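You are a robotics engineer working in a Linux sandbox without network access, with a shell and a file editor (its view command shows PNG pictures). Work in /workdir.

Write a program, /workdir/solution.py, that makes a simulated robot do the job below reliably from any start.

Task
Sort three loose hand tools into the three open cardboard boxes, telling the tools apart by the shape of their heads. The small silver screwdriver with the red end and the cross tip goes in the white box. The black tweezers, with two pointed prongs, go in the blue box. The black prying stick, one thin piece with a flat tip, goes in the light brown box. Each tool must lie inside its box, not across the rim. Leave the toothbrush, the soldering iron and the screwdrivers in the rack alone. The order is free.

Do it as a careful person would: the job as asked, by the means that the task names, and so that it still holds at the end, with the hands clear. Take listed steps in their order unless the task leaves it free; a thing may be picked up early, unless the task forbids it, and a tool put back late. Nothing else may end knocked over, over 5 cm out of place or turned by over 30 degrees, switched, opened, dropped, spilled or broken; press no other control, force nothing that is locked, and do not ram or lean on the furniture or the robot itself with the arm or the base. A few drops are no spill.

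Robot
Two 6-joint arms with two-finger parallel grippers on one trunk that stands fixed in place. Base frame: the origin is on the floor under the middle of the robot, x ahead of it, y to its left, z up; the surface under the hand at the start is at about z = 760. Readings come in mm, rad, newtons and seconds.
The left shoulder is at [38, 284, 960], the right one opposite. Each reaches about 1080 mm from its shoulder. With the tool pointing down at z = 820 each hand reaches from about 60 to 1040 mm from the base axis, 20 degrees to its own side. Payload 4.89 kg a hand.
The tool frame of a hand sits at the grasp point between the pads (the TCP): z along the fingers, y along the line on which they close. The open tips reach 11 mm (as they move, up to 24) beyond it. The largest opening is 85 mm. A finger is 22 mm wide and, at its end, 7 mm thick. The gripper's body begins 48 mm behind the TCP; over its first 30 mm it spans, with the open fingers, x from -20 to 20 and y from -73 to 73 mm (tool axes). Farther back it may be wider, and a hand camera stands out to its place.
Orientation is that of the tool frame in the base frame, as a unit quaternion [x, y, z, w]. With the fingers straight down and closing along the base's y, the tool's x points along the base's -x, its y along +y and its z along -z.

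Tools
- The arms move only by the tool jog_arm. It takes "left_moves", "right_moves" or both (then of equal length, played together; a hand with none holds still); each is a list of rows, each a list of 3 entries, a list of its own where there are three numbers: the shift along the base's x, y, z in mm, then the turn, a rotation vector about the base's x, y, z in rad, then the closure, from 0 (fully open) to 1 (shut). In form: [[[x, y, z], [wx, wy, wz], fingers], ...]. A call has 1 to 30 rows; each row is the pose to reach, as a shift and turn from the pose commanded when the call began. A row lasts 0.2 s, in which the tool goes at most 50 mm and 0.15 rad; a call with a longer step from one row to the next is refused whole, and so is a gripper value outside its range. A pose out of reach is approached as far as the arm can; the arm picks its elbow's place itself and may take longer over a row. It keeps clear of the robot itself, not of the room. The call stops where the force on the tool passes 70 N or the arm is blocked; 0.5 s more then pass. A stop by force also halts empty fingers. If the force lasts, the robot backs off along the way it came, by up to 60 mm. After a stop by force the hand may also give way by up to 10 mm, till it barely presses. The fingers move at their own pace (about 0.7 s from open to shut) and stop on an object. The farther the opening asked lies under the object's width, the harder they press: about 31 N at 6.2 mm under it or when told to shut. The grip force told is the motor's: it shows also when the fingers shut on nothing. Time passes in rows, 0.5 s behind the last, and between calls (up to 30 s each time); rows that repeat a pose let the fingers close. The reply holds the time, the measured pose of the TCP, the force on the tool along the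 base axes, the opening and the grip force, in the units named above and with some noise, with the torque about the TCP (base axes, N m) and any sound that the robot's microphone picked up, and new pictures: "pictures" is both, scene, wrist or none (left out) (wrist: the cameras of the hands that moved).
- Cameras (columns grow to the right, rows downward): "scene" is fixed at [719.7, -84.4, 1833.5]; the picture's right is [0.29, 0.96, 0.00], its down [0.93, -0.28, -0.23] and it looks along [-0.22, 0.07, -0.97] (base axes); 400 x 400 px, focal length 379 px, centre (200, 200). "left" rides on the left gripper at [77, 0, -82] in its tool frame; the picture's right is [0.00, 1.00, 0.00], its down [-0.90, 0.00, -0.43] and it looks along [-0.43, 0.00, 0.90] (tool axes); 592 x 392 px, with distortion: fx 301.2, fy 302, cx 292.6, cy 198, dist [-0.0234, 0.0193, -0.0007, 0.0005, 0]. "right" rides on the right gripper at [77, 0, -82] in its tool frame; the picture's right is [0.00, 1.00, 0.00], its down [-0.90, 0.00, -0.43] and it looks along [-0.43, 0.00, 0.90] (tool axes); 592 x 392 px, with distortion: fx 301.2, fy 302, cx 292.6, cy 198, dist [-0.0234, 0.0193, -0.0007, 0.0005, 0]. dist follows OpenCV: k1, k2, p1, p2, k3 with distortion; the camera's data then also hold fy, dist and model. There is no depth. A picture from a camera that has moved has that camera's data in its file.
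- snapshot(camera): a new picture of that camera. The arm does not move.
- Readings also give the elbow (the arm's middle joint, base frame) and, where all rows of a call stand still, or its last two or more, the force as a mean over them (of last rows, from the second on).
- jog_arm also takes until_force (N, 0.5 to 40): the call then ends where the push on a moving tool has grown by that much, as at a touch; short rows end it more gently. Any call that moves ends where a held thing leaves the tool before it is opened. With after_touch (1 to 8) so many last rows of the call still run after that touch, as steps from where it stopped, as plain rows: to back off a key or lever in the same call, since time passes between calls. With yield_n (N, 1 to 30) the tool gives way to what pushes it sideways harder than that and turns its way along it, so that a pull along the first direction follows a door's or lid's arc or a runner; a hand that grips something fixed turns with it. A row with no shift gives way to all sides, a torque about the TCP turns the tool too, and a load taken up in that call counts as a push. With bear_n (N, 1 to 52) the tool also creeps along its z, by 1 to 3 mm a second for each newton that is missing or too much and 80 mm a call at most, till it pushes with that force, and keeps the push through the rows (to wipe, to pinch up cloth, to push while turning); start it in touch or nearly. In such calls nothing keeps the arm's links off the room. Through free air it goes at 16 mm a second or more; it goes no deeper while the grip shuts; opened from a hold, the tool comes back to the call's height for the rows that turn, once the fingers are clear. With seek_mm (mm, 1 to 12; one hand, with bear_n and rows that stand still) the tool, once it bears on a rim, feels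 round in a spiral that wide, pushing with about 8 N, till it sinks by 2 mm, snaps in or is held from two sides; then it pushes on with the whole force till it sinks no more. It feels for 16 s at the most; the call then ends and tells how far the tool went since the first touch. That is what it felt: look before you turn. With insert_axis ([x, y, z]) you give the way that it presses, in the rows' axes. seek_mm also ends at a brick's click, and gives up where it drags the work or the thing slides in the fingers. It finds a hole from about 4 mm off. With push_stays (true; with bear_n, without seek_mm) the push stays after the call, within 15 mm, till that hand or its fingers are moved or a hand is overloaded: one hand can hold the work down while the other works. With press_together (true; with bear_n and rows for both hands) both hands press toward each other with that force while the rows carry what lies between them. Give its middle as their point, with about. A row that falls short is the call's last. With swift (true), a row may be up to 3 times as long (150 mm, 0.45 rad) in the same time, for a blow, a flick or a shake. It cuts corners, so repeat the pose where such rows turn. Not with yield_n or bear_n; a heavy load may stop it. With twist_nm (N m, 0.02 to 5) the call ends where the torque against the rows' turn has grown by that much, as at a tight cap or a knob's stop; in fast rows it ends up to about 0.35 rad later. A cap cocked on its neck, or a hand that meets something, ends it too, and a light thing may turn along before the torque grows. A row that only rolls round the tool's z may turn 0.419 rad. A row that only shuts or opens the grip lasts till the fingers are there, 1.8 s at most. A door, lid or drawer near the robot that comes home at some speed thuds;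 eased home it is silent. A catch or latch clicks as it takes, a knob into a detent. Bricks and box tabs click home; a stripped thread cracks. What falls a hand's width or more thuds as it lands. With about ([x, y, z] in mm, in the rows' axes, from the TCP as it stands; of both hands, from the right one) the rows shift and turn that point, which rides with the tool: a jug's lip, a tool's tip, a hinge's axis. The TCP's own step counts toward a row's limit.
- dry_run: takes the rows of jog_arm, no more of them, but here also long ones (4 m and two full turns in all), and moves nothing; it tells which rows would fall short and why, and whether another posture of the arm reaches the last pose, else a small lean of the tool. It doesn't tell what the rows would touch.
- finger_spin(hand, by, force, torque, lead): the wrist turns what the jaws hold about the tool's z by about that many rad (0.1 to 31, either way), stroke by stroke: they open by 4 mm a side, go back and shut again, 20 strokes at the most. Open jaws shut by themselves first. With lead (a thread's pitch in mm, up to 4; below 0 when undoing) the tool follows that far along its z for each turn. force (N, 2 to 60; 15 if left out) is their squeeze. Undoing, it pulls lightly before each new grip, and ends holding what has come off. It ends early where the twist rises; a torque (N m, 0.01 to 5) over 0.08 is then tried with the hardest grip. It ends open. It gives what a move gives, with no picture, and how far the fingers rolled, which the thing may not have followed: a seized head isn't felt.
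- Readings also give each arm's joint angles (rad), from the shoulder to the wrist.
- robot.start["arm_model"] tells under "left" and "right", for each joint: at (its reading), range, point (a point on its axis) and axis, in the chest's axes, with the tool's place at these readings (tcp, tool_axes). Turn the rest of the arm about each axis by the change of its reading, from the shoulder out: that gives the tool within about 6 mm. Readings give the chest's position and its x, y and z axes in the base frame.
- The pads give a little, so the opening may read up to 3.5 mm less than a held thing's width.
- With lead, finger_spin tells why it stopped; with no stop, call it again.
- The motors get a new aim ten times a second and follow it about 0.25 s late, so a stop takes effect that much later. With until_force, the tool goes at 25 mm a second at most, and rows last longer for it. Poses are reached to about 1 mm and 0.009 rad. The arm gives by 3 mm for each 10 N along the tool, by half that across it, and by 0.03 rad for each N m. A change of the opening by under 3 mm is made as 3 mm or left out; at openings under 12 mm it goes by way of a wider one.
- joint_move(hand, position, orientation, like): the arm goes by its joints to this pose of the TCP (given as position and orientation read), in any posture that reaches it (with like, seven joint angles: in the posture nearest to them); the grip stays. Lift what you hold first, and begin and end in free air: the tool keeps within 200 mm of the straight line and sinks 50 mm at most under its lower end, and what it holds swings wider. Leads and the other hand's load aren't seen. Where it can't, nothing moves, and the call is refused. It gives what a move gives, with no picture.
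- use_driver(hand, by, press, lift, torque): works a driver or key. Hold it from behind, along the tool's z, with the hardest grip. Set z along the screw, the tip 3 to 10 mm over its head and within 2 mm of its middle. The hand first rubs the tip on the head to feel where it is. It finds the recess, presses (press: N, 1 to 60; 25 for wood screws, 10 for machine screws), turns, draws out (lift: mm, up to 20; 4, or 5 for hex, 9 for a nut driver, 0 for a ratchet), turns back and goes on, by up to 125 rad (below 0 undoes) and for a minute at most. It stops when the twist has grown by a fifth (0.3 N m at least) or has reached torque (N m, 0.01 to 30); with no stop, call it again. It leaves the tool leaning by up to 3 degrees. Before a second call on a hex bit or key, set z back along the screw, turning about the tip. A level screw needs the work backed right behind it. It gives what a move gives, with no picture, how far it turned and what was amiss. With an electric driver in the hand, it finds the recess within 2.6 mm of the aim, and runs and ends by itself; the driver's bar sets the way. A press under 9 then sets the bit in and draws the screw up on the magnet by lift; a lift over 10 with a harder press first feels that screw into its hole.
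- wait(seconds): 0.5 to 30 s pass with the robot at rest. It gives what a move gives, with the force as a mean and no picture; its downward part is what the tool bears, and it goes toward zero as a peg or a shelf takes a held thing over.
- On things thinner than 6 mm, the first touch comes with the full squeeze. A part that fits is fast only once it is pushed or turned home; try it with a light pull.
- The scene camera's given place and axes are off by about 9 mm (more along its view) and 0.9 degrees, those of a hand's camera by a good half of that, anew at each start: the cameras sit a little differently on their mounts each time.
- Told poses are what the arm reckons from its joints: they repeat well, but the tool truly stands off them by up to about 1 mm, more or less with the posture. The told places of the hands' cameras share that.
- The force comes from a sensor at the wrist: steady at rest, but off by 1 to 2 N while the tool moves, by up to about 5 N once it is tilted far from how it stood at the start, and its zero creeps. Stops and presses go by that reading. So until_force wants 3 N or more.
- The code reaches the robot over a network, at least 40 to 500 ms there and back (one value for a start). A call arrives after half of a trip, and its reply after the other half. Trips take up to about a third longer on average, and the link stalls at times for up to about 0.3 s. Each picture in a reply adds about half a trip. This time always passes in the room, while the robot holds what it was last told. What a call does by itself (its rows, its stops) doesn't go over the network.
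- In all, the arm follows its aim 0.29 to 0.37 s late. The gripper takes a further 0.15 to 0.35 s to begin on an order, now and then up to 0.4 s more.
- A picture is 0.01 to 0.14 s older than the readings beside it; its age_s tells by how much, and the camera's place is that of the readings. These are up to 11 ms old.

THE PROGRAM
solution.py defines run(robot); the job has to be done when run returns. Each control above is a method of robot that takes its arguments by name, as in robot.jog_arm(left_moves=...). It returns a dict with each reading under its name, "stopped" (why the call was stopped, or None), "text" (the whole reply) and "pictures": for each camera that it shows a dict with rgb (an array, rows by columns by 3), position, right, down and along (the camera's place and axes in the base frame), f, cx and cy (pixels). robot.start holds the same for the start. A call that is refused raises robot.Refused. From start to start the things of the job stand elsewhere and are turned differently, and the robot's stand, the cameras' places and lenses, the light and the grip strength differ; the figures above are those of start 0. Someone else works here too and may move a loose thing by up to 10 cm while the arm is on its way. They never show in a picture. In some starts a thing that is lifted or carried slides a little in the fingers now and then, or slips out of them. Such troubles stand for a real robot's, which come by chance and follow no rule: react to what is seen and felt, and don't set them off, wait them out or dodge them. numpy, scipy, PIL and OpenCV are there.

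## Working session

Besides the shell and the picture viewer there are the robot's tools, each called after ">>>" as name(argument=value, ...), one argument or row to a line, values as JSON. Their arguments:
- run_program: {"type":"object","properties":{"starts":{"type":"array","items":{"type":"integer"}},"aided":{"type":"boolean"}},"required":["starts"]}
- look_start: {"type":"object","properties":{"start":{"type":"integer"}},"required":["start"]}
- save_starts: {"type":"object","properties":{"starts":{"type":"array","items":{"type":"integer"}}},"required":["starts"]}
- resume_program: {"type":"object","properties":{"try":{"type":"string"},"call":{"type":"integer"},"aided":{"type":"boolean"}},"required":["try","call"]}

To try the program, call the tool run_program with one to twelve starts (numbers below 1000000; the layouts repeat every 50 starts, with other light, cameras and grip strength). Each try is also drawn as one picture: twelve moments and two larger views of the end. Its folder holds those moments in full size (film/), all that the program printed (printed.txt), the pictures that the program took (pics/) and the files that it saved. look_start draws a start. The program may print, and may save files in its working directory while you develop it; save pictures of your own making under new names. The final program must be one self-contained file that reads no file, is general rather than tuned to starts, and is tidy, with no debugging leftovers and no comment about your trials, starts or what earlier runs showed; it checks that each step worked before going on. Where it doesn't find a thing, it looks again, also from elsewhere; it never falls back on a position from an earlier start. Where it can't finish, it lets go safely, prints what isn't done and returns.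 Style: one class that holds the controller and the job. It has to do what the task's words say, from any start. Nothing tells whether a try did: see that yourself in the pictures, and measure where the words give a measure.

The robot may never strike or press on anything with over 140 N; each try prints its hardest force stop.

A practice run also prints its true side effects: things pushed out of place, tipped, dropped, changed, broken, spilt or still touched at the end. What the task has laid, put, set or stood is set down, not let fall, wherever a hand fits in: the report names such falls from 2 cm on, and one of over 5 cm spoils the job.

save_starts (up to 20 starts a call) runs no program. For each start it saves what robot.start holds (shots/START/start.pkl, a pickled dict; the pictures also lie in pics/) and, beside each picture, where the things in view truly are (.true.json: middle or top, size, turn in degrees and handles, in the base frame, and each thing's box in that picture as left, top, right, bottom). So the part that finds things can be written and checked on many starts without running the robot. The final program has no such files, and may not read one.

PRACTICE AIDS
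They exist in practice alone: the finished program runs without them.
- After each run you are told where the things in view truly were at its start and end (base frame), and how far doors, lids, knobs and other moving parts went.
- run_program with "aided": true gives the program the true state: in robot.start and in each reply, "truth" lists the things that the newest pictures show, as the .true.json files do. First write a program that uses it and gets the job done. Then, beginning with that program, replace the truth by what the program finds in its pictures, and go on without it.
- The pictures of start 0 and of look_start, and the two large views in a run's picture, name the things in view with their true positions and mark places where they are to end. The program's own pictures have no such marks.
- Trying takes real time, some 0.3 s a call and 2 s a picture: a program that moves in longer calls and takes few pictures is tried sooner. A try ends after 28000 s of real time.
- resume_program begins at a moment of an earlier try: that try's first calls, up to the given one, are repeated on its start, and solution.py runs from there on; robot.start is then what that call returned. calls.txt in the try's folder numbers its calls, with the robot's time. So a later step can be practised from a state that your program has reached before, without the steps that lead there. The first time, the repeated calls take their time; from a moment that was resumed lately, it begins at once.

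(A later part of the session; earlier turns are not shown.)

```bash
cd /workdir && cat dev/vision.py
```

```text
    # ------------------------------------------------------------------ geometry

    @staticmethod
    def unit(angle):
        return np.array([np.cos(angle), np.sin(angle)])

    @staticmethod
    def fold(angle, near=0.0):
        """The direction of the same line that lies nearest to `near`."""
        return near + (angle - near + np.pi / 2) % np.pi - np.pi / 2

    @staticmethod
    def grid(centre, angle, half_length, half_width, step):
        """Points on the bench: rows run along `angle`, columns across it."""
        along, across = (np.arange(-round(half / step), round(half / step) + 1) * step
                         for half in (half_length, half_width))
        s, t = np.meshgrid(along, across, indexing="ij")
        cos, sin = np.cos(angle), np.sin(angle)
        return np.dstack([centre[0] + s * cos - t * sin, centre[1] + s * sin + t * cos])

    @staticmethod
    def local(thing, points):
        """Points as (along, across) from the middle of a box or tool."""
        cos, sin = np.cos(thing.angle), np.sin(thing.angle)
        return (points - thing.centre) @ np.array([[cos, -sin], [sin, cos]])

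    def point_on(self, thing, along, across=0.0):
        return thing.centre + along * self.unit(thing.angle) + across * self.unit(thing.angle + np.pi / 2)

    def turned_maps(self, xy, maps, step_deg):
        """Yield the maps of an upright grid, turned so that rows run along each angle.

        With them comes a function that gives the bench point of a turned pixel.
        """
        rows, cols = xy.shape[:2]
        step = xy[1, 0, 0] - xy[0, 0, 0]
        middle = np.array([cols - 1, rows - 1]) / 2
        for angle in np.radians(np.arange(0, 180, step_deg)):
            cos, sin = np.cos(angle), np.sin(angle)
            size = (int(cols * abs(cos) + rows * sin), int(rows * abs(cos) + cols * sin))
            turn = np.array([[cos, sin], [-sin, cos]])
            warp = np.column_stack([turn, middle - turn @ np.array(size) / 2])
            turned = [cv2.warpAffine(m, warp, size, flags=cv2.INTER_LINEAR | cv2.WARP_INVERSE_MAP)
                      for m in maps]
            yield angle, turned, lambda r, c, warp=warp: xy[0, 0] + step * (warp @ [c, r, 1])[::-1]

    # ------------------------------------------------------------------ cameras

    def view(self, hand, reply):
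        """The hand's picture in this reply, with its corrected camera pose."""
        picture = reply["pictures"][hand]
        view = SimpleNamespace(picture=picture, tcp=np.array(reply[hand + "_position"]),
                               rgb=np.asarray(picture["rgb"], np.float32) * self.gains[hand])
        view.origin, view.axes = self.camera_pose(picture, self.mount[hand])
        view.clear = self.clear_of_fingers(view, reply[hand + "_orientation"],
                                           reply[hand + "_gripper_width"])
        return view

    @staticmethod
    def camera_pose(picture, mount):
        axes = np.column_stack([picture["right"], picture["down"], picture["along"]])
        return (picture["position"] + axes @ mount[:3],
                axes @ Rotation.from_rotvec(mount[3:]).as_matrix())

    @staticmethod
    def project(view, points):
        picture = view.picture
        seen = (points - view.origin) @ view.axes
        depth = np.maximum(seen[..., 2], 1.0)
        x, y = (np.clip(seen[..., k] / depth, -1.6, 1.6) for k in (0, 1))
        k1, k2, p1, p2, k3 = picture.get("dist", np.zeros(5))
        r2 = x * x + y * y
        radial = 1 + r2 * (k1 + r2 * (k2 + r2 * k3))
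        u = x * radial + 2 * p1 * x * y + p2 * (r2 + 2 * x * x)
        v = y * radial + p1 * (r2 + 2 * y * y) + 2 * p2 * x * y
        return np.stack([picture["f"] * u + picture["cx"],
                         picture.get("fy", picture["f"]) * v + picture["cy"]], -1).astype(np.float32)

    def clear_of_fingers(self, view, orientation, opening):
        """Mask of the pixels that the hand's own fingers do not cover."""
        mask = np.zeros(view.rgb.shape[:2], np.uint8)
        mask[2:-2, 2:-2] = 1
        tip = TIP_REACH + 1.5 - 13 * (opening / FULL_OPENING) ** 3
        links = ((13, 10, 0, 42), (14, 18, 22, 55), (19, 29, 48, 70), (21, 46, 64, 95))
        for side, (half_x, thickness, front, back) in itertools.product((-1, 1), links):
            corners = [[x, side * (opening / 2 + y), tip - z] for x in (-half_x, half_x)
                       for y in (-1.5, thickness) for z in (front, back)]
            pixels = self.project(view, view.tcp + Rotation.from_quat(orientation).apply(corners))
            cv2.fillConvexPoly(mask, cv2.convexHull(pixels.astype(np.int32)), 0)
        return mask

    def sample(self, view, xy, height):
        """Colours of the points xy at this height, and whether each of them is in sight."""
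        pixels = self.project(view, np.dstack([xy, np.full(xy.shape[:2], height)]))
        rgb = cv2.remap(view.rgb, pixels, None, cv2.INTER_LINEAR, borderMode=cv2.BORDER_REPLICATE)
        return rgb, cv2.remap(view.clear, pixels, None, cv2.INTER_NEAREST) > 0

    @staticmethod
    def colour(rgb):
        """Warmth (red over blue), yellowness (green over both) and brightness, as logarithms."""
        red, green, blue = np.moveaxis(np.log(rgb + 2), -1, 0)
        return red - blue, green - (red + blue) / 2, np.maximum(np.maximum(red, green), blue)

    def calibrate(self, hand, replies):
        """Find how the camera really sits on its mount, and its white balance.

        The mount is right when the bench's grain falls on the same places from all poses.
        Returns whether enough of the grain agreed.
        """
        self.gains[hand] = np.ones(3, np.float32)
        views = [self.view(hand, reply) for reply in replies]
        xy = self.grid(np.mean([view.tcp[:2] for view in views], 0) + [30, 0], 0, 220, 380, 1.25)
        scale = np.array([5, 5, 5, 0.01, 0.01, 0.01])
        mount = self.mount[hand]

        def on_bench(view, rays, trial):
            origin, axes = self.camera_pose(view.picture, trial)
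            rays = rays @ axes.T
            return origin[:2] + rays[:, :2] * ((BENCH - origin[2]) / rays[:, 2:])

        def gaps(trial):
            return np.vstack([on_bench(a, rays_a, trial) - on_bench(b, rays_b, trial)
                              for a, b, rays_a, rays_b, _ in pairs])

        for reach in (20, 5):
            for view in views:
                view.origin, view.axes = self.camera_pose(view.picture, mount)
            pairs = [(a, b, *self.match_grain(a, b, xy, reach))
                     for a, b in itertools.combinations(views, 2)]
            if len(gaps(mount)) < 40:
                return False
            for softness in (4.0, 1.5, 0.5):
                mount = least_squares(lambda m: np.r_[gaps(m).ravel(), 0.3 * m / scale], mount,
                                      x_scale=scale, loss="cauchy", f_scale=softness).x
        agreed = np.linalg.norm(gaps(mount), axis=1) < 1.2
        if agreed.sum() < 40:
            return False
        warmth, yellowness, _ = self.colour(np.vstack([pair[4] for pair in pairs])[agreed])
        cast = np.array([np.median(warmth), np.median(yellowness)]) - WOOD
        self.gains[hand] = np.exp([-cast[0] / 2, -cast[1], cast[0] / 2]).astype(np.float32)
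        self.mount[hand] = mount
        return True

    def match_grain(self, view_a, view_b, xy, reach, half=16):
        """Patches of the bench found in both views: their rays in each, and their colour."""
        step = xy[1, 0, 0] - xy[0, 0, 0]
        (rgb, clear_a), (rgb_b, clear_b) = (self.sample(v, xy, BENCH) for v in (view_a, view_b))
        a, b = (np.clip(cv2.GaussianBlur(g, (0, 0), 1.3) - cv2.GaussianBlur(g, (0, 0), 6), -0.08, 0.08)
                for g in (np.log(rgb.sum(2) + 20), np.log(rgb_b.sum(2) + 20)))
        usable = cv2.erode((clear_a & clear_b).astype(np.uint8), np.ones((2 * half + 5,) * 2))
        wide = half + reach
        found = []
        for r, c in itertools.product(*(range(wide, size - wide, 12) for size in a.shape)):
            if not usable[r, c]:
                continue
            fit = cv2.matchTemplate(b[r - wide:r + wide + 1, c - wide:c + wide + 1],
                                    a[r - half:r + half + 1, c - half:c + half + 1],
                                    cv2.TM_CCOEFF_NORMED)
            i, j = np.unravel_index(fit.argmax(), fit.shape)
            if fit[i, j] < 0.6 or min(i, j) == 0 or max(i, j) == 2 * reach:
                continue
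            p = fit[i - 1:i + 2, j - 1:j + 2]
            twist = (p[0, 2] + p[2, 0] - p[0, 0] - p[2, 2]) / 4
            bend = np.array([[2 * p[1, 1] - p[0, 1] - p[2, 1], twist],
                             [twist, 2 * p[1, 1] - p[1, 0] - p[1, 2]]])
            weak, strong = np.linalg.eigvalsh(bend)
            if weak > max(0.02, 0.15 * strong):
                slope = np.array([p[2, 1] - p[0, 1], p[1, 2] - p[1, 0]]) / 2
                shift = np.array([i, j]) - reach + np.linalg.solve(bend, slope)
                found.append([*xy[r, c], BENCH, *(xy[r, c] + step * shift), BENCH, *rgb[r, c]])
        found = np.reshape(found, (-1, 9))
        return ((found[:, :3] - view_a.origin) @ view_a.axes,
                (found[:, 3:6] - view_b.origin) @ view_b.axes, found[:, 6:])

    # ------------------------------------------------------------------ seeing boxes

    def box_likeness(self, view, xy, name):
        """+1 where the picture has the box's colour, -1 where it has another, 0 out of sight."""
        rgb, clear = self.sample(view, xy, BENCH + BOX_HEIGHT)
        warmth, yellowness, brightness = self.colour(cv2.GaussianBlur(rgb, (0, 0), 0.7))
        d_warm, d_yellow = warmth - BOX_COLOUR[name][0], yellowness - BOX_COLOUR[name][1]
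        if name == "brown":
            margin = np.minimum.reduce([(d_yellow + 0.1 * d_warm + 0.062) / 0.025,
                                        (0.14 - d_yellow) / 0.04, (0.33 - abs(d_warm - 0.08)) / 0.08])
        elif name == "blue":
            margin = np.minimum((0.62 - abs(d_warm)) / 0.2, (0.2 - abs(d_yellow)) / 0.05)
        else:
            margin = np.minimum.reduce([(0.27 - abs(d_warm)) / 0.1, (0.12 - abs(d_yellow)) / 0.04,
                                        (brightness - 4.1) / 0.2])
        return (np.clip(margin, -1, 1) * clear).astype(np.float32), clear

    def find_box(self, view, name, centre, reach):
        """The box of this colour within `reach` of `centre`, or None."""
        step = 3.0
        xy = self.grid(centre, 0, reach[0] + 110, reach[1] + 110, step)
        likeness, _ = self.box_likeness(view, xy, name)
        inner, outer = (tuple(2 * int(h / step) + 1 for h in BOX_HALF[::-1] + grow) for grow in (0, 16))
        best = (0.12, None, None)
        for angle, (turned,), place in self.turned_maps(xy, [np.maximum(likeness, -0.5)], 5):
            inside, around = (cv2.boxFilter(turned, -1, size, normalize=False,
                                            borderType=cv2.BORDER_CONSTANT) for size in (inner, outer))
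            score = (2 * inside - around) / np.prod(inner)
            r, c = np.unravel_index(score.argmax(), score.shape)
            if score[r, c] > best[0]:
                best = (score[r, c], place(r, c), angle)
        return None if best[1] is None else self.fit_box(view, name, *best[1:])

    def fit_box(self, view, name, centre, angle):
        """Fit the box's outline, as this camera sees it, to the patch of its colour."""
        xy = self.grid(centre, angle, 145, 100, 1.5)
        likeness, clear = self.box_likeness(view, xy, name)
        points, likeness = xy.reshape(-1, 2), likeness.ravel()
        shrink = 1 - BOX_HEIGHT / (view.origin[2] - BENCH)

        def depth_inside(pose):
            along, across = self.unit(pose[2] / 80), self.unit(pose[2] / 80 + np.pi / 2)
            rim = np.array([pose[:2] + i * BOX_HALF[0] * along + j * BOX_HALF[1] * across
                            for i in (-1, 1) for j in (-1, 1)])
            foot = view.origin[:2] + (rim - view.origin[:2]) * shrink
            hull = cv2.convexHull(np.vstack([rim, foot]).astype(np.float32))[:, 0].astype(float)
            edges = np.roll(hull, -1, 0) - hull
            normals = edges[:, ::-1] * [-1, 1] / (np.linalg.norm(edges, axis=1, keepdims=True) + 1e-9)
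            return (normals @ points.T - (normals * hull).sum(1, keepdims=True)).min(0)

        def misfit(pose):
            return -likeness @ np.clip(depth_inside(pose) / 2, -1, 1) + 0.2 * np.abs(pose - start).sum()

        start = np.array([*centre, angle * 80])
        pose = minimize(misfit, start, method="Nelder-Mead",
                        options={"initial_simplex": np.vstack([start, start + 6 * np.eye(3)]),
                                 "xatol": 0.2, "fatol": 2.0}).x
        box = SimpleNamespace(centre=pose[:2], angle=self.fold(pose[2] / 80))
        depth, clear = depth_inside(pose), clear.ravel()
        inside, border = (depth > 2) & clear, (depth > 2) & (depth < 9) & clear
        outside = (depth < -2) & (depth > -9) & clear
        along, across = self.local(box, points[outside]).T
        beyond_end = abs(along) - BOX_HALF[0] > abs(across) - BOX_HALF[1]
        walls_seen = min(beyond_end.sum(), *((~beyond_end & (side * across > 0)).sum() for side in (-1, 1)))
        box.seen = inside.sum() / (depth > 2).sum()
        if box.seen < 0.35 or walls_seen < 60:
            return None
        fill, edge, spill = ((likeness[zone] > 0).mean() for zone in (inside, border, outside))
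        box.score = box.seen * fill * edge * (1 - spill)
        box.debug = (fill, edge, spill)
        return box if fill > 0.78 and edge > 0.7 and spill < 0.25 else None

    # ------------------------------------------------------------------ seeing tools

    def find_tools(self, view, centre, reach):
        """All loose tools within `reach` of `centre`."""
        xy = self.grid(centre, 0, reach[0] + 75, reach[1] + 75, 1.5)
        return self.find_screwdrivers(view, xy) + self.find_black_tools(view, xy)

    def is_red(self, rgb):
        warmth, yellowness, brightness = self.colour(rgb)
        return (yellowness < -0.25) & (warmth > 0.6) & (brightness > 3.9)

    def find_screwdrivers(self, view, xy):
        """Small red caps from which a silver body and a thin dark shaft lead off."""
        step = xy[1, 0, 0] - xy[0, 0, 0]
        rgb, clear = self.sample(view, xy, BENCH + 7)
        red = self.is_red(rgb) & clear
        count, labels, stats, _ = cv2.connectedComponentsWithStats(red.astype(np.uint8))
        found = []
        for k in range(1, count):
            if 40 < stats[k, cv2.CC_STAT_AREA] * step ** 2 < 320 and stats[k, 2:4].max() * step < 26:
                found.append(self.trace_screwdriver(view, xy[labels == k].mean(0)))
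        return [tool for tool in found if tool]

    def trace_screwdriver(self, view, cap):
        """Try all directions from a red cap; body and shaft must each begin and end where due."""
        angles = np.radians(np.arange(0, 360, 0.5))
        along = np.column_stack([np.cos(angles), np.sin(angles)])[:, None]
        across = along[..., ::-1] * [-1, 1]
        s = np.arange(10, 142, 2.0)
        spokes = cap + along * s[:, None]

        def band(*offsets):
            rgb, clear = zip(*(self.sample(view, spokes + across * t, BENCH + 7) for t in offsets))
            warmth, _, brightness = self.colour(np.mean(rgb, 0))
            return warmth, brightness, np.all(clear, 0)

        def mean(values, first, last):
            return values[:, (s >= first) & (s < last)].mean(1)

        warmth, brightness, clear = band(-4, -2, 0, 2, 4)
        silver = mean((abs(warmth) < 0.33) & (brightness > 3.9) & clear, 10, 68) > 0.75
        contrast = np.minimum(*(np.hypot(warmth - w, (brightness - b) / 2)
                                for w, b, _ in (band(-10), band(10)))).clip(0, 0.5) * clear
        ridge = (np.minimum(band(-3)[1], band(3)[1]) - band(0)[1]).clip(0, 0.9) * clear
        body = mean(contrast, 10, 68) - mean(contrast, 88, 120)
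        shaft = mean(ridge, 86, 104) - np.maximum(mean(ridge, 50, 74), mean(ridge, 124, 142))
        score = (body + shaft) * silver
        best = score.argmax()
        if score[best] < 0.25:
            return None
        return SimpleNamespace(kind="screwdriver", centre=cap + CAP_TO_MIDDLE * along[best, 0],
                               angle=angles[best], score=score[best], whole=mean(clear, 84, 104)[best] == 1)

    def paleness(self, rgb):
        """Low on black things; shade on wood or coloured card keeps its colour and stays high."""
        warmth, _, brightness = self.colour(rgb)
        return brightness + np.minimum(abs(warmth), 0.55)

    def find_black_tools(self, view, xy):
        """Straight black bars of a tool's length that are darker than both their sides."""
        step = xy[1, 0, 0] - xy[0, 0, 0]
        rgb, clear = self.sample(view, xy, BENCH + 4)
        pale = self.paleness(cv2.GaussianBlur(rgb, (0, 0), 1.0))
        gap = round(9 / step)
        lines = []
        for angle, (turned, seen), place in self.turned_maps(xy, [pale, clear.astype(np.float32)], 3):
            ridge = np.minimum(np.roll(turned, gap, 1), np.roll(turned, -gap, 1)) - turned
            score = cv2.blur(np.clip(ridge, -0.1, 0.6) * (seen > 0.99), (1, round(105 / step)),
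                             borderType=cv2.BORDER_CONSTANT)
            for _ in range(3):
                r, c = np.unravel_index(score.argmax(), score.shape)
                if score[r, c] > 0.25:
                    lines.append((score[r, c], place(r, c), angle))
                score[max(r - 60, 0):r + 60, max(c - gap, 0):c + gap] = 0
        tried, found = [], []
        for _, centre, angle in sorted(lines, key=lambda line: -line[0]):
            line = SimpleNamespace(centre=centre, angle=angle)
            if len(tried) < 12 and not any(self.same_line(line, other) for other in tried):
                tried.append(line)
                tool = self.trace_black_tool(view, centre, angle)
                if tool and not any(self.same_line(tool, other) for other in found):
                    found.append(tool)
        return found

    def same_line(self, a, b, within=10.0):
        along, across = np.abs(self.local(b, a.centre))
        return along < 50 and across < within and abs(self.fold(a.angle - b.angle)) < 0.25

    def trace_black_tool(self, view, centre, angle):
        """Follow a black bar to its ends. Returns the tool that it is, or None."""
        step = 0.5
        s, t = np.arange(-220, 221) * step, np.arange(-24, 25) * step
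        for _ in range(3):
            rgb, clear = self.sample(view, self.grid(centre, angle, s[-1], t[-1], step), BENCH + 4)
            rgb = cv2.blur(rgb, (1, 5))
            pale = self.paleness(rgb)
            ground = np.minimum(*(np.median(pale[:, side * t > 7.5], 1) for side in (-1, 1)))
            ink = np.maximum(ground[:, None] - pale, 0) * (abs(t) <= 8)
            strength = ink[:, abs(t) <= 6.5].max(1)
            level = np.median(strength[abs(s) < 35])
            inked = (strength > 0.4 * level) & clear[:, abs(t) <= 3].all(1)
            inked = cv2.morphologyEx(inked.astype(np.uint8)[:, None], cv2.MORPH_CLOSE, np.ones((25, 1)))
            runs = cv2.connectedComponents(inked)[1][:, 0]
            rows = np.flatnonzero((runs == runs[len(s) // 2]) & (runs > 0))
            if level < 0.35 or len(rows) * step < 90:
                return None
            weight = np.maximum(ink[rows] - 0.4 * strength[rows, None], 0) + 1e-6
            middle = weight @ t / weight.sum(1)
            trust = np.ones(len(rows))
            for _ in range(4):
                line = np.polyfit(s[rows], middle, 1, w=trust)
                crooked = np.abs(middle - np.polyval(line, s[rows]))
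                trust = 1 / (1 + (crooked / 0.7) ** 2)
            half_way = s[rows].mean()
            centre = (centre + half_way * self.unit(angle)
                      + np.polyval(line, half_way) * self.unit(angle + np.pi / 2))
            angle += np.arctan(line[0])
        width = np.median((ink[rows] > 0.5 * strength[rows, None]).sum(1)) * step
        warmth, _, brightness = self.colour(rgb[rows])
        core = np.arange(len(rows)), ink[rows].argmax(1)
        beside = min(np.median(brightness[:, side * t > 7.5]) for side in (-1, 1))
        black = level > 0.82 and beside - np.median(brightness[core]) > 0.38
        straight = np.percentile(crooked, 70) < 0.8 * level
        if not (black and straight and 100 < len(rows) * step < 170 and 4.2 < width < 13):
            return None
        tool = SimpleNamespace(centre=centre, angle=angle, score=level,
                               whole=clear[max(rows[0] - 8, 0):rows[-1] + 9, abs(t) <= 3].all())
        return self.name_by_head(tool, ink[rows], t, abs(np.median(warmth[core])))

    def name_by_head(self, tool, ink, t, tint):
        """Two prongs make tweezers, one even piece the stick. None for a bar that is neither.

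        `ink` is the bar's darkness, with rows along it and columns at the offsets `t`.
        Tweezers on their side hide one prong under the other, and are known by their long taper.
        """
        length = len(ink) * (t[1] - t[0])
        forks = []
        for end in (ink[4:32], ink[-32:-4]):
            profile = np.median(end, 0)
            prongs = min(profile[abs(t - side * 4.75) <= 0.5].max() for side in (-1, 1))
            forks.append((prongs - profile[abs(t) <= 0.5].mean()) / (profile.max() + 1e-6))
        darkest = ink[:, abs(t) <= 6.5].max(1, keepdims=True).clip(0.3)
        widths = (ink / darkest - 0.3).clip(0).sum(1)
        middle = np.median(widths[len(ink) // 2 - 30:len(ink) // 2 + 30]) + 1e-6
        tapers = np.median(widths[24:56]) / middle, np.median(widths[-56:-24]) / middle
        tool.debug = (length, max(forks), min(tapers), tint)
        if max(forks) > -0.35 and abs(forks[0] - forks[1]) > 0.35 and tint < 0.55:
            head = np.argmax(forks)
        elif tint > 0.32 or min(tapers) > 1.25:
            return None
        elif min(tapers) + tool.whole * (length - 130) / 100 < 0.8:
            head = np.argmin(tapers)
            tool.score /= 2
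        else:
            tool.kind = "stick"
            return tool
        tool.kind = "tweezers"
        tool.angle += np.pi * (head == 0)
        tool.centre = self.point_on(tool, TWEEZER_TIPS / 2)
        return tool

    def held_offset(self, view, heading, kind):
        """How far the held tool's middle lies ahead of the fingers, or None if not seen."""
        xy = self.grid(view.tcp, heading, 110, 12, 0.5)
        s, t = np.arange(-220, 221) * 0.5, np.arange(-24, 25) * 0.5
        rgb, clear = self.sample(view, xy, view.tcp[2] - TIP_REACH + 6)
            red = self.is_red(rgb)[:, abs(t) <= 4].mean(1) > 0.5
            if not 8 < red.sum() < 40:
                return None
            cap = np.median(s[red])
            return cap - np.sign(cap) * CAP_TO_MIDDLE
        pale = self.paleness(cv2.blur(rgb, (1, 5)))
        ground = np.minimum(*(np.median(pale[:, side * t > 7.5], 1) for side in (-1, 1)))
        inked = (ground - pale[:, abs(t) <= 4].min(1) > 0.6) & clear[:, abs(t) <= 4].all(1)
        inked = cv2.morphologyEx(inked.astype(np.uint8)[:, None], cv2.MORPH_CLOSE, np.ones((13, 1)))
        runs = cv2.connectedComponents(inked)[1][:, 0]
        label = runs[s == -26][0]
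        return s[runs == label].min() + LENGTH[kind] / 2 - 3 if label else None
```

```bash
cd /workdir && cat dev/job.py
```

```text
    # ------------------------------------------------------------------ finding things

    def survey(self):
        """Look over the bench from three poses of each hand, and calibrate on these pictures."""
        poses = [(560, 0, SURVEY_Z, 0.0), (600, -50, SURVEY_Z - 80, 0.7), (600, 50, SURVEY_Z - 80, -0.7)]
        middle = {"left": 360.0, "right": -280.0}
        replies = {}
        for shift in (0, 60):
            hands = [hand for hand in SIDE if not self.mount[hand].any()]
            taken = []
            for x, y, z, heading in poses if hands else []:
                self.move({hand: (np.array([x + shift, middle[hand] + y, z]), heading) for hand in hands},
                          rest=2, picture=True)
                taken.append(self.reply)
            for hand in hands:
                replies[hand] = taken
                self.calibrate(hand, taken)
        boxes, tools = [], []
        for hand in SIDE:
            for reply in replies[hand]:
                view = self.view(hand, reply)
                boxes += [(name, self.find_box(view, name, *self.field(view))) for name in BOX_COLOUR]
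                tools += self.find_tools(view, *self.field(view))
        boxes = [(name, box) for name, box in boxes if box and box.seen > 0.75]
        self.boxes = dict(sorted(boxes, key=lambda found: found[1].score))
        self.tools = {tool.kind: tool for tool in sorted(tools, key=self.trust)}

    @staticmethod
    def trust(tool):
        return tool.whole, tool.score

    @staticmethod
    def field(view):
        """Middle and reach of the part of the bench that is searched in a view."""
        if view.tcp[2] > LOOK_Z + 30:
            return view.tcp[:2] + [60, 0], (170, 330)
        return view.tcp[:2], (110, 110)

    def search_views(self, last_place):
        """Views from high up: from all sides of the last known place, then along the whole bench."""
        spots = [] if last_place is None else [
            last_place + shift for shift in ([-25, 0], [60, 90], [60, -90], [130, 0])]
        spots += [np.array([x, y * way]) for x, way in ((540, 1), (700, -1)) for y in (560, 280, 0, -280, -480)]
        for place in spots:
            yield self.look(self.hand_for(place), place, SURVEY_Z, 0.0)

    def see_box(self, view, name):
        """The box as this view shows it, at its known place or elsewhere; None if it does not."""
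        known = self.boxes.get(name)
        box = known and self.fit_box(view, name, known.centre, known.angle)
        box = box or self.find_box(view, name, *self.field(view))
        if not box:
            return None
        unmoved = known and np.linalg.norm(box.centre - known.centre) < 7 and abs(
            self.fold(box.angle - known.angle)) < 0.07
        if box.seen > 0.75 or (not unmoved and np.linalg.norm(box.centre - view.tcp[:2]) < 130):
            self.boxes[name] = box
        elif not unmoved:
            return None
        return self.boxes[name]

    def locate_box(self, name):
        known = self.boxes.get(name)
        for view in self.search_views(known and known.centre):
            box = self.find_box(view, name, *self.field(view))
            if box and box.seen > 0.75:
                self.boxes[name] = box
                return True
        self.boxes.pop(name, None)
        return False

    def locate_tool(self, kind):
        """Find a tool and stop over it, in line with it. Returns (hand, view) or None."""
        known = self.tools.get(kind)
        found = known and self.inspect(kind, known)
        if found:
            return found
        for view in self.search_views(known and known.centre):
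            guesses = [tool for tool in self.find_tools(view, *self.field(view)) if tool.kind == kind]
            for guess in sorted(guesses, key=self.trust, reverse=True)[:2]:
                found = self.inspect(kind, guess)
                if found:
                    return found
        self.tools.pop(kind, None)
        return None

    def inspect(self, kind, guess):
        """Look at a supposed tool from close by, until the camera stands in line with it."""
        hand = self.hand_for(guess.centre, self.boxes[JOB[kind]].centre)
        for _ in range(4):
            heading = self.heading_along(hand, guess.angle)
            view = self.look(hand, guess.centre, LOOK_Z, heading)
            tools = sorted(self.find_tools(view, *self.field(view)), key=self.trust)
            for other in tools:
                known = self.tools.get(other.kind, other)
                if other.whole and other.score > 0.95 and np.linalg.norm(other.centre - known.centre) < 130:
                    self.tools[other.kind] = other
            tool = next((tool for tool in tools[::-1] if tool.kind == kind), None)
            if not tool:
                return None
            self.tools[kind] = tool
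            along, across = np.abs(self.local(tool, view.tcp[:2]))
            if tool.whole and along < 20 and across < 8 and abs(self.fold(tool.angle - heading)) < 0.1:
                return hand, view
            guess = tool
        return None

    def heading_along(self, hand, angle):
        """A heading along this line that keeps the camera on the robot's side of the hand."""
        heading = self.fold(angle, self.heading(hand))
        return heading if abs(heading) < 1.68 else self.fold(angle)

    def lies_inside(self, tool, box):
        ends = tool.centre + np.outer([-1, 1], self.unit(tool.angle)) * LENGTH[tool.kind] / 2
        return (np.abs(self.local(box, ends)) < BOX_HALF - BOX_WALL - 1).all()

    # ------------------------------------------------------------------ picking

    def obstacles(self, tool):
        """Points on the box walls and on the other tools, in the tool's frame, and their radii."""
        points, radii = [np.empty((0, 2))], [[]]
        for box in self.boxes.values():
            area = self.grid(box.centre, box.angle, *(BOX_HALF - BOX_WALL / 2), 1.0)
            points.append(np.vstack([area[0], area[-1], area[:, 0], area[:, -1]]))
            radii.append([BOX_WALL / 2] * len(points[-1]))
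        for other in self.tools.values():
            if other.kind != tool.kind and not self.same_line(other, tool, 4.0):
                points.append(self.grid(other.centre, other.angle, LENGTH[other.kind] / 2, 0, 1.0)[:, 0])
                radii.append([0.0] * len(points[-1]))
        return self.local(tool, np.vstack(points)), np.concatenate(radii)

    def room_beside(self, tool, along):
        """Free width to the right and the left of the tool's axis, where the fingers would stand."""
        points, radii = self.obstacles(tool)
        near = abs(points[:, 0] - along) < FINGER_HALF_WIDTH + 4
        return np.array([np.min(abs(points[:, 1]) - radii, initial=60.0,
                                where=near & (side * points[:, 1] >= 0)) for side in (-1, 1)])

    def plan_grasp(self, tool):
        """Where along the tool the fingers have most room, and how wide they may open there.

        Tall things stand at the back of the bench, so after meeting one, only places nearer
        to the robot count. None if there is no such place.
        """
        plans = []
        for along in np.arange(*HOLD_RANGE[tool.kind], 2.0):
            spare = self.room_beside(tool, along) - WIDTH[tool.kind] / 2 - FINGER_THICKNESS
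            gaps = np.clip(spare * 0.6, 1.5, 8.0)
            place = self.point_on(tool, along, (gaps[1] - gaps[0]) / 2)
            if not any(np.linalg.norm(place - met) < 100 and place[0] > met[0] - 18 for met in self.blocked):
                plans.append(SimpleNamespace(
                    place=place, along=along, spare=spare.min(),
                    opening=max(WIDTH[tool.kind] + gaps.sum(), 13.0),
                    merit=min(spare.min(), 11) - 0.1 * abs(along - HOLD_AT[tool.kind])))
        return max(plans, key=lambda plan: plan.merit, default=None)

    def floor_under(self, place):
        in_box = any((abs(self.local(box, place)) < BOX_HALF).all() for box in self.boxes.values())
        return BENCH + BOX_FLOOR * in_box

    def lane(self):
        """The x of the row of boxes. Nothing tall stands on this line or in front of it."""
        return np.median([box.centre[0] for box in self.boxes.values()])

    def pick(self, hand, kind):
        """Take the tool that the hand stands over. Returns the grasp, or None if it failed."""
        tool = self.tools[kind]
        grasp = self.plan_grasp(tool)
        if not grasp:
            return self.draw(hand, tool, [self.point_on(tool, HOLD_AT[kind])], np.array([-30.0, 0.0]))
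        if grasp.spare < 2:
            return self.pick_from_rim(hand, tool) or self.draw_from_wall(hand, tool)
        heading = self.fold(tool.angle, self.heading(hand))
        self.closure[hand] = self.closure_for(max(grasp.opening, 30))
        hover = grasp.place if self.blocked else tool.centre
        if self.feel_down(hand, hover, CARRY_Z + 5, heading, rest=1, picture=True):
            return self.note_block(hover)
        if not self.confirm(tool, self.camera_view(hand)):
            return None
        grasp = self.plan_grasp(tool) or grasp
        self.closure[hand] = self.closure_for(grasp.opening)
        heading = self.fold(tool.angle, heading)
        bottom = self.floor_under(grasp.place) + TIP_REACH
        if not self.feel_down(hand, grasp.place, CARRY_Z, heading, rest=1):
            self.feel_down(hand, grasp.place, bottom - 5, heading)
        if self.position(hand)[2] > bottom + 3.5:
            return self.note_block(grasp.place)
        self.move_to_height(hand, self.position(hand)[2] + 0.8)
        return self.grip(hand, tool, grasp)

    def note_block(self, place):
        if place[0] > self.lane() + 30:
            self.blocked.append(place)

    def confirm(self, tool, view):
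        """Refine the tool's line from just above it. False if it seems to have been moved."""
        for seen in self.find_tools(view, tool.centre, (15, 15)):
            along, across = self.local(tool, seen.centre)
            if (self.same_line(seen, tool, 7.0) and abs(along) < 18
                    and (seen.kind == "screwdriver") == (tool.kind == "screwdriver")):
                tool.centre = self.point_on(tool, 0.0, across)
                tool.angle = self.fold(seen.angle, tool.angle)
                return True
        before, self.unconfirmed = self.unconfirmed, tool
        return before is not None and np.linalg.norm(before.centre - tool.centre) < 5

    def grip(self, hand, tool, grasp):
        """Shut the lowered fingers and lift. Returns the grasp, or None if they hold no tool."""
        self.set_fingers(hand, 0.0)
        if not self.holding(hand) or self.opening(hand) > WIDTH[tool.kind] + 4:
            self.set_fingers(hand, grasp.opening)
            return None
        grasp.heading = self.heading(hand)
        grasp.offset = -grasp.along * np.cos(tool.angle - grasp.heading)
        grasp.height = max(CARRY_Z, self.position(hand)[2] + 36)
        self.move_to_height(hand, grasp.height, pace=LIFT)
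        return grasp if self.holding(hand) else None

    def pick_from_rim(self, hand, tool):
        """Grip just above the wall that comes nearest to the tool, in case it rests on that."""
        points, _ = self.obstacles(tool)
        along = np.clip(points[:, 0], *HOLD_RANGE[tool.kind])
        apart = np.hypot(points[:, 0] - along, points[:, 1]) + 0.03 * abs(along - HOLD_AT[tool.kind])
        grasp = SimpleNamespace(along=along[apart.argmin()], opening=WIDTH[tool.kind] + 16)
        grasp.place = self.point_on(tool, grasp.along)
        self.closure[hand] = self.closure_for(grasp.opening)
        if self.feel_down(hand, grasp.place, RIM_Z + 1.5, self.fold(tool.angle, self.heading(hand)), rest=1):
            self.move_to_height(hand, self.position(hand)[2] + 1.5)
        return self.grip(hand, tool, grasp)

    def draw_from_wall(self, hand, tool):
        """Draw a tool away from what it lies against, so that a finger fits between them."""
        room = self.room_beside(tool, HOLD_AT[tool.kind])
        side = 1 if room[1] > room[0] else -1
        farthest = FINGER_HALF_WIDTH + WIDTH[tool.kind] / 2 - 1.5
        offsets = np.clip(FINGER_HALF_WIDTH - room.min() + np.array([2.0, 4.5]), 0, farthest)
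        places = [self.point_on(tool, HOLD_AT[tool.kind], side * offset) for offset in offsets]
        self.draw(hand, tool, places, 24 * side * self.unit(tool.angle + np.pi / 2))

    def draw(self, hand, tool, places, shift):
        """Slide a tool with the shut finger tips, at the first place where they get down to it."""
        heading = self.fold(tool.angle + np.pi / 2)
        self.rise(hand)
        self.closure[hand] = 1.0
        self.move_hand(hand, places[0], LOOK_Z, heading)
        for place in places:
            self.feel_down(hand, place, self.position(hand)[2], heading)
            self.feel_down(hand, place, BENCH + TIP_REACH, heading)
            height = self.position(hand)[2]
            if abs(height - RIM_Z) > 2.5 and height < RIM_Z + WIDTH[tool.kind] + 3:
                self.move_hand(hand, place + shift, height, heading, pace=3.0, bear_n=2.5)
                return
            self.move_to_height(hand, height + 8)

    # ------------------------------------------------------------------ placing

    def carry(self, hand, kind, goal, height, heading):
        """Carry the tool low, along the row of boxes, where nothing tall stands. False if lost."""
        here, lane = self.position(hand)[:2], self.lane()
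        legs = [(goal, heading)]
        if np.linalg.norm(goal - here) > 40 or abs(heading - self.heading(hand)) > 0.2:
            legs = ([([lane, here[1]], self.heading(hand))] * int(here[0] > lane + 8)
                    + [([lane, goal[1]], heading)] * int(goal[0] > lane + 8) + legs)
        for k, (place, turn) in enumerate(legs, 1):
            last = k == len(legs)
            before = self.position(hand)[:2]
            arrived = self.move_hand(hand, place, height, turn, pace=GENTLE, rest=int(last), picture=last)
            way = self.position(hand)[:2] - before
            behind = way * min(0.5, 40 / (np.linalg.norm(way) + 1e-6)) * (not self.holding(hand))
            self.tools[kind] = SimpleNamespace(kind=kind, centre=before + way - behind,
                                               angle=self.heading(hand))
            if not (arrived and self.holding(hand)):
                return False
        return True

    def deliver(self, hand, kind, grasp):
        """Lay the held tool in the middle of its box, wherever that stands by now."""
        name = JOB[kind]
        for _ in range(5):
            aim = self.boxes[name]
            heading = self.heading_along(hand, aim.angle)
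            if not self.carry(hand, kind, aim.centre - 25 * self.unit(heading), grasp.height, heading):
                return
            view = self.camera_view(hand)
            box = self.see_box(view, name)
            if not box:
                break
            if np.linalg.norm(box.centre - aim.centre) > 15 or abs(self.fold(box.angle - heading)) > 0.15:
                continue
            offset = self.held_offset(view, heading, kind)
            heading = self.fold(box.angle, heading)
            place = box.centre - (grasp.offset if offset is None else offset) * self.unit(heading)
            if not self.carry(hand, kind, place, grasp.height, heading):
                return
            self.feel_down(hand, place, BENCH + TIP_REACH - 2, heading, picture=True)
            if not self.holding(hand) or self.over_box(self.camera_view(hand), name):
                self.let_go(hand)
                self.tools[kind].centre = box.centre
                return
            self.move_to_height(hand, grasp.height, pace=LIFT)
        if self.carry(hand, kind, grasp.place, grasp.height, grasp.heading):
            self.let_go(hand)
            self.locate_box(name)

    def over_box(self, view, name):
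        """Whether the box still lies round the lowered tool."""
        box = self.boxes[name]
        likeness, clear = self.box_likeness(view, self.grid(box.centre, box.angle, 85, 42, 2.0), name)
        return (likeness[clear] > 0).mean() > 0.7

    def let_go(self, hand):
        """Lower what the hand holds until it rests, and open the fingers a little."""
        if self.holding(hand):
            place = self.position(hand)[:2]
            bottom = self.floor_under(place) + TIP_REACH
            for force in (TOUCH_N, 2 * TOUCH_N):
                if self.position(hand)[2] > bottom + 4:
                    self.feel_down(hand, place, bottom - 4, self.heading(hand), force)
            self.set_fingers(hand, max(self.opening(hand) + 10, 20), rise=0.8)

    # ------------------------------------------------------------------ the job

    def sort(self, kind, attempts=10):
        """Get one tool into its box. Returns how often it was handled, or None if it is not in."""
        name = JOB[kind]
        for handled in range(attempts + 1):
            found = (name in self.boxes or self.locate_box(name)) and self.locate_tool(kind)
            if not found:
                return None
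            hand, view = found
            tool = self.tools[kind]
            seen = {colour: self.see_box(view, colour) for colour, box in list(self.boxes.items())
                    if np.linalg.norm(box.centre - tool.centre) < 190}
            if seen.get(name) and self.lies_inside(tool, seen[name]):
                return handled
            grasp = self.pick(hand, kind) if handled < attempts else None
            if grasp:
                self.blocked.clear()
                self.deliver(hand, kind, grasp)
        return None

    def unless_refused(self, step, *arguments):
        try:
            return step(*arguments)
        except self.robot.Refused as refusal:
            print("The robot refused a move:", refusal)
            return None

    def run(self):
        """Sort all tools, and go round again until a round finds each one lying in its box."""
        self.unless_refused(self.survey)
        for _ in range(3):
            results = {kind: self.unless_refused(self.sort, kind) for kind in JOB}
            if all(handled == 0 for handled in results.values()):
                break
        for hand in SIDE:
            self.unless_refused(self.park, hand)
        for kind, name in JOB.items():
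            print("NOT DONE:" if results[kind] is None else "Done:", f"the {kind} in the {name} box")


def run(robot):
    ToolSorter(robot).run()
```

```bash
cd /workdir && cat dev/t6.py && cat dev/ds.py && cat dev/why.py && cat dev/strips.py && cat dev/dbg.py && cat dev/mkdrop.py && cat dev/scen.py && ls runs
```

```text
"""black tool detector on the cached views"""
import sys,glob,os,collections
sys.path.insert(0,'/workdir/dev')
from strips import *
from why import why
from multiprocessing import Pool
K={'tweezers':'tweezers','nylon spudger':'stick'}
def one(f):
    s=ToolSorter(SimpleNamespace(start=None)); out=[]
    for run,k,v,T,names in pickle.load(open(f,'rb')):
        v.rgb=v.rgb.astype(np.float32); c,r=s.field(v)
        if v.tcp[2]<900: r=(15,15)
        found=s.find_black_tools(v,s.grid(c,0,r[0]+75,r[1]+75,1.5)); used=set()
        for n in K:
            t=T[n]
            if not t: continue
            th=SimpleNamespace(centre=np.array(t['centre'][:2]),angle=np.radians(t['yaw']))
            m=[x for x in found if s.same_line(x,th,16)]; used|={id(x) for x in m}
            al,ac=abs(s.local(th,v.tcp[:2]))
            z=('far' if (abs(th.centre-c)<[120,220]).all() else None) if v.tcp[2]>960 else None if al>25 or ac>14 else 'near' if v.tcp[2]<900 else 'look'
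            if not z or n not in names: continue
            m=max(m,key=s.trust,default=None)
            res='miss' if not m else 'wrong' if m.kind!=K[n] else 'off' if z!='far' and abs(s.local(th,m.centre)[1])>3.5 else 'ok'
            out.append((z,res,run,k,n[:5],t['tilt'],why(s,v,t) if res!='ok' and z=='look' else '',m and m.score*(1 if m.kind=='stick' or m.debug[1]>-.35 else 2)))
        for x in found:
            if id(x) not in used and x.whole: out.append(('false','false',run,k,x.kind,int(v.tcp[2]),f'{np.round(x.centre)} {x.score:.2f} {np.round(x.debug,2)}',x.score))
    return out
if __name__=='__main__':
    R=sum(Pool(2).map(one,sorted(glob.glob('/workdir/dev/ds/*.pkl')),1),[]); pickle.dump(R,open('/tmp/t6.pkl','wb'))
    print(sorted(collections.Counter(r[:2] for r in R).items()))
    for z in('far','look','near'): print(z,np.round(np.percentile([r[7] for r in R if r[:2]==(z,'ok')],[0,2,10,50]),2))
    for r in [r for r in R if r[0]=='look' and r[1]!='ok'][:22]+[r for r in R if r[0]=='false'][:12]: print(r[1],r[2][2:],*r[3:7])
"""ds.py globs : cache all distinct open-hand views with the truth of the tools in /workdir/dev/ds/"""
import sys,glob,os
sys.path.insert(0,'/workdir/dev')
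from strips import *
import strips
from multiprocessing import Pool
def one(run):
    f=f'/workdir/dev/ds/{run}.pkl'
    if os.path.exists(f): return
    s,L=load(run); out=[]; seen=set()
    for k,l in enumerate(L):
        if k==0 or not l.get('pictures') or 'truth' not in l or l['tag'] in('_main','carry','deliver'): continue
        for h in l['pictures']:
            if h=='scene' or l[h+'_gripper_width']<28: continue
            T={n:truth(L,k,n) for n in('tweezers','nylon spudger','cross screwdriver')}
            v=s.view(h,l); key=(h,tuple(np.round(v.tcp/10)),round(l[h+'_orientation'][0],1),str([t and np.round(np.array(t['centre'])/4).tolist() for t in T.values() if t and np.linalg.norm(np.subtract(t['centre'],v.tcp)[:2])<300]))
            if key in seen: continue
            seen.add(key)
            v.picture={a:b for a,b in v.picture.items() if a!='rgb'}; v.rgb=v.rgb.astype(np.float16)
            out.append((run,k,v,T,[t['name'] for t in l['truth']]))
    pickle.dump(out,open(f,'wb')); strips._C.clear()
if __name__=='__main__':
    os.makedirs('/workdir/dev/ds',exist_ok=True)
    runs=[os.path.basename(r) for a in sys.argv[1:] for r in sorted(glob.glob('/workdir/runs/'+a)) if os.path.exists(r+'/log.pkl')]
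    Pool(2).map(one,runs,1)
"""why.py run:name:k,k : locals of trace_black_tool / name_by_head when started on the true line"""
import sys
sys.path.insert(0,'/workdir/dev')
from strips import *
def why(s,v,t):
    got={}
    def tr(f,e,a):
        if f.f_code.co_name in('trace_black_tool','name_by_head'):
            def loc(f,e,a):
                if e=='return': got[f.f_code.co_name]=dict(f.f_locals)
                return loc
            return loc
    sys.settrace(tr); r=s.trace_black_tool(v,np.array(t['centre'][:2]),np.radians(t['yaw'])); sys.settrace(None)
    g=got['trace_black_tool']; o=f"-> {r and r.kind} level {g['level']:.2f} len {len(g['rows'])/2}"
    if 'width' in g: o+=f" width {g['width']} crooked {np.percentile(g['crooked'],70):.2f} dark {g['beside']-np.median(g['brightness'][g['core']]):.2f}"
    if 'name_by_head' in got:
        h=got['name_by_head']; o+=f" forks {np.round(h['forks'],2)} tapers {np.round(h['tapers'],2)} tint {h['tint']:.2f}"
    return o
if __name__=='__main__':
  for a in sys.argv[1:]:
    run,name,ks=a.split(':'); s,L=load(run); name={'t':'tweezers','s':'nylon spudger'}[name]
    for k in map(int,ks.split(',')):
        h=list(L[k]['pictures'])[0]; print(run,k,why(s,s.view(h,L[k]),truth(L,k,name)))
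"""strips.py out.png run:call[,call] ... : rectified strips of the black tools round truth, plus width profile"""
import sys,pickle,numpy as np,cv2
sys.path.insert(0,'/workdir/dev')
from vis import *
_C={}
def load(run):
    if run not in _C:
        L=pickle.load(open(f'/workdir/runs/{run}/log.pkl','rb'))
        s=ToolSorter(SimpleNamespace(start=L[0]))
        for h in SIDE: s.calibrate(h,L[1:4])
        _C[run]=(s,L)
    return _C[run]
def truth(L,k,name):
    for j in range(k,-1,-1):
        for t in L[j].get('truth',[]):
            if t['name']==name: return t
if __name__=='__main__':
    ims=[]
    for a in sys.argv[2:]:
        run,name,ks=a.split(':'); s,L=load(run)
        name={'t':'tweezers','s':'nylon spudger','d':'cross screwdriver'}[name]
        for k in map(int,ks.split(',')):
            while not L[k].get('pictures'): k+=1
            h=list(L[k]['pictures'])[0]; v=s.view(h,L[k]); t=truth(L,k,name)
            ang=np.radians(t['yaw']+90*(name[0]=='c'))
            rgb,_=s.sample(v,s.grid(t['centre'],ang,90,16,0.25),t['centre'][2])
            im=np.clip(rgb*1.2,0,255).astype(np.uint8).transpose(1,0,2)[...,::-1].copy()
            cv2.putText(im,f'{run[4:]} #{k} {name[:6]} tilt{t["tilt"]}',(2,12),0,0.45,(0,255,255),1); ims.append(im)
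    if len(ims)%2: ims.append(ims[0]*0)
    cv2.imwrite(sys.argv[1],np.vstack([np.hstack(ims[i:i+2]) for i in range(0,len(ims),2)]))


# ---- practice-only logging wrapper
import pickle, functools, traceback
_F=None; _LOG=[]; _T={}
_NM={'screwdriver':'cross screwdriver','tweezers':'tweezers','stick':'nylon spudger','white':'display box','blue':'back glass box','brown':'glass guard box'}
def _fmt(x):
    if isinstance(x,SimpleNamespace):
        if hasattr(x,'rgb'): return 'view'
        return '<'+' '.join(f'{k}={_fmt(v)}' for k,v in vars(x).items())+'>'
    if isinstance(x,(np.ndarray,list,tuple)): return '['+','.join(_fmt(v) for v in x)+']'
    if isinstance(x,(float,np.floating)): return f'{x:.1f}' if abs(x)>9 else f'{x:.2f}'
    return str(x)
def _p(*a): print(*a,file=_F,flush=True)
class _Rec:
    def __init__(s,r): s.r=r; s.start=r.start; s.Refused=r.Refused; s.note(r.start,'start')
    def note(s,L,tag):
        _LOG.append(dict(L,tag=tag))
        for t in L.get('truth',[]): _T[t['name']]=t
    def snapshot(s,**k): L=s.r.snapshot(**k); _p('   snapshot'); return L
    def jog_arm(s,**k):
        L=s.r.jog_arm(**k); import sys
        f=sys._getframe(1); names=[]
        while f: names.append(f.f_code.co_name); f=f.f_back
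        tag=next((n for n in names[1:] if n not in('move','move_hand','move_to_height','feel_down','w','look','<dictcomp>')),'')
        s.note(L,tag); h='left' if 'left_moves' in k else 'right'
        _p(f'  #{len(_LOG)-1}',tag,h,L['t'],L[h+'_position'],'w',L[h+'_gripper_width'],'pic' if L.get('pictures') else '',(L['stopped'] or '')[18:70],*[x for x in L['text'].split('\n') if x.startswith('heard')])
        if L['stopped'] and 'left the tool' in L['stopped']: print('slip',tag,L['t'],L[h+'_position'])
        if L.get('truth') and L.get('pictures') and tag!='survey':
            for n in list(_NM.values())[:3]:
                t=_T.get(n)
                if t and np.linalg.norm(np.subtract(t['centre'],L[h+'_position'])[:2])<110: _p('       truth',n,t['centre'],t['yaw'],t['tilt'],t['foot_top_z'])
        return L
def _wrap(n):
    f=getattr(ToolSorter,n)
    def w(self,*a,**k):
        r=f(self,*a,**k); _p(' ',n,_fmt([x for x in a if not isinstance(x,(list,SimpleNamespace))]),'->',_fmt(r))
        if n=='survey':
            for d in (self.boxes,self.tools,self.mount):
                for kk,v in d.items(): _p('    ',kk,_fmt(v))
        if n=='sort': print('s',r,end='; ')
        if n in('draw','locate_box','note_block'): print(n,end='; ')
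        if n=='pick_from_rim': print('rim',bool(r),end='; ')
        if n=='confirm' and not r: print('unconfirmed',end='; ')
        return r
    setattr(ToolSorter,n,w)
for _n in('survey','calibrate','sort','pick','plan_grasp','see_box','held_offset','over_box','find_tools','draw','locate_box','note_block','pick_from_rim','confirm'): _wrap(_n)
def run(robot):
    global _F
    _F=open('trace.txt','w'); _LOG.clear(); _T.clear()
    try: _main(_Rec(robot))
    finally: pickle.dump(_LOG,open('log.pkl','wb'))
def _main(robot): ToolSorter(robot).run()
"""mkdrop.py: writes dev/extra.py from a dict {start: [(kind, box, along, across, deg), ...]} given in dev/scen.py"""
import pickle,sys
exec(open('/workdir/dev/scen.py').read())
tab={tuple(pickle.load(open(f'/workdir/shots/{s}/start.pkl','rb'))['left_position']):v for s,v in SCEN.items()}
open('/workdir/dev/extra.py','w').write('_SCEN='+repr({tuple(map(float,k)):v for k,v in tab.items()})+'''
def _rel(kind,name):
    t,b=_T[_NM[kind]],_T[_NM[name]]
    a=ToolSorter.fold(np.radians(b['yaw'])); d=ToolSorter.local(SimpleNamespace(centre=np.array(b['centre'][:2]),angle=a),np.array(t['centre'][:2]))
    y=np.degrees(ToolSorter.fold(np.radians(t['yaw']+90*(kind=='screwdriver'))-a))
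    return f"({d[0]:.0f},{d[1]:.0f},{y:.0f}d,t{t['tilt']},z{t['centre'][2]-760:.0f})"
def _main(robot):
    s=ToolSorter(robot)
    key=tuple(robot.start['left_position'])
    key=next((k for k in _SCEN if np.linalg.norm(np.subtract(k,key))<0.5),None)
    if key is None: return s.run()
    s.survey()
    real=s.locate_tool; views=s.search_views
    s.search_views=lambda p: itertools.islice(views(p),4)
    def lt(kind):
        r=real(kind)
        if r: return r
        t=_T[_NM[kind]]; print(f'LOST#{len(_LOG)-1}',end='; ')
        tool=s.tools[kind]=SimpleNamespace(kind=kind,centre=np.array(t['centre'][:2]),angle=np.radians(t['yaw']-90*(kind=='screwdriver')),score=1,whole=True)
        hand=s.hand_for(tool.centre,s.boxes[JOB[kind]].centre); s.unconfirmed=tool
        return hand,s.look(hand,tool.centre,LOOK_Z,s.heading_along(hand,tool.angle))
    s.locate_tool=lt
    for kind,name,al,ac,deg in _SCEN[key]:
        g=None
        for _ in range(4):
            f=s.locate_tool(kind)
            g=f and s.pick(f[0],kind)
            if g: break
        if not g: print('cannot set up',kind); continue
        hand=f[0]; b=_T[_NM[name]]; a=s.fold(np.radians(b['yaw']))
        h=s.heading_along(hand,a+np.radians(deg))
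        p=np.array(b['centre'][:2])+al*s.unit(a)+ac*s.unit(a+np.pi/2)-g.offset*s.unit(h)
        s.carry(hand,kind,p,g.height,h)
        s.closure[hand]=0.5; s.move_to_height(hand,CARRY_Z,rest=6,picture=True)
        n=len(_LOG); _p('DROP',kind,name,al,ac,deg,_rel(kind,name))
        print(f'\\n#{n-1}',kind[:2],name[:2],_rel(kind,name),end=' ')
        before={k:np.array(_T[_NM[k]]['centre']) for k in BOX_COLOUR}
        s.sort(kind)
        t=_T[_NM[kind]]; bm=max(int(np.linalg.norm(before[k]-_T[_NM[k]]['centre'])) for k in before)
        if np.linalg.norm(np.subtract(t['centre'],_T[_NM[JOB[kind]]]['centre'])[:2])>12 or t['centre'][2]>771.5: print('end',_rel(kind,JOB[kind]),end='')
        if bm>3: print(' boxmove',bm,end='')
    print()
    for hand in SIDE: s.park(hand)
''')
import random
random.seed(1)
def rnd(kind,box,n):
    return [(kind,box,random.randint(-25,25),random.choice([-1,1])*random.choice([38,40,53,55,57,60,45]),round(random.gauss(0,6))) for _ in range(n)]
def mix(*l):
    return sum(l,[])
SCEN={5:mix(rnd('tweezers','brown',5),rnd('tweezers','blue',3)),
      7:mix(rnd('tweezers','blue',3),rnd('tweezers','brown',5)),
      8:mix(rnd('stick','brown',5),rnd('tweezers','brown',3)),
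      12:mix(rnd('screwdriver','white',4),rnd('stick','brown',2),rnd('tweezers','blue',3))}
003_start0
004_start1
004_start10
004_start11
004_start4
004_start6
004_start9
005_start0
005_start11
005_start6
006_start1
006_start10
006_start16
006_start17
006_start18
006_start19
006_start4
006_start9
007_start0
007_start1
007_start9
008_start2
008_start23
008_start25
008_start3
008_start9
009_start12
009_start5
009_start7
009_start8
```

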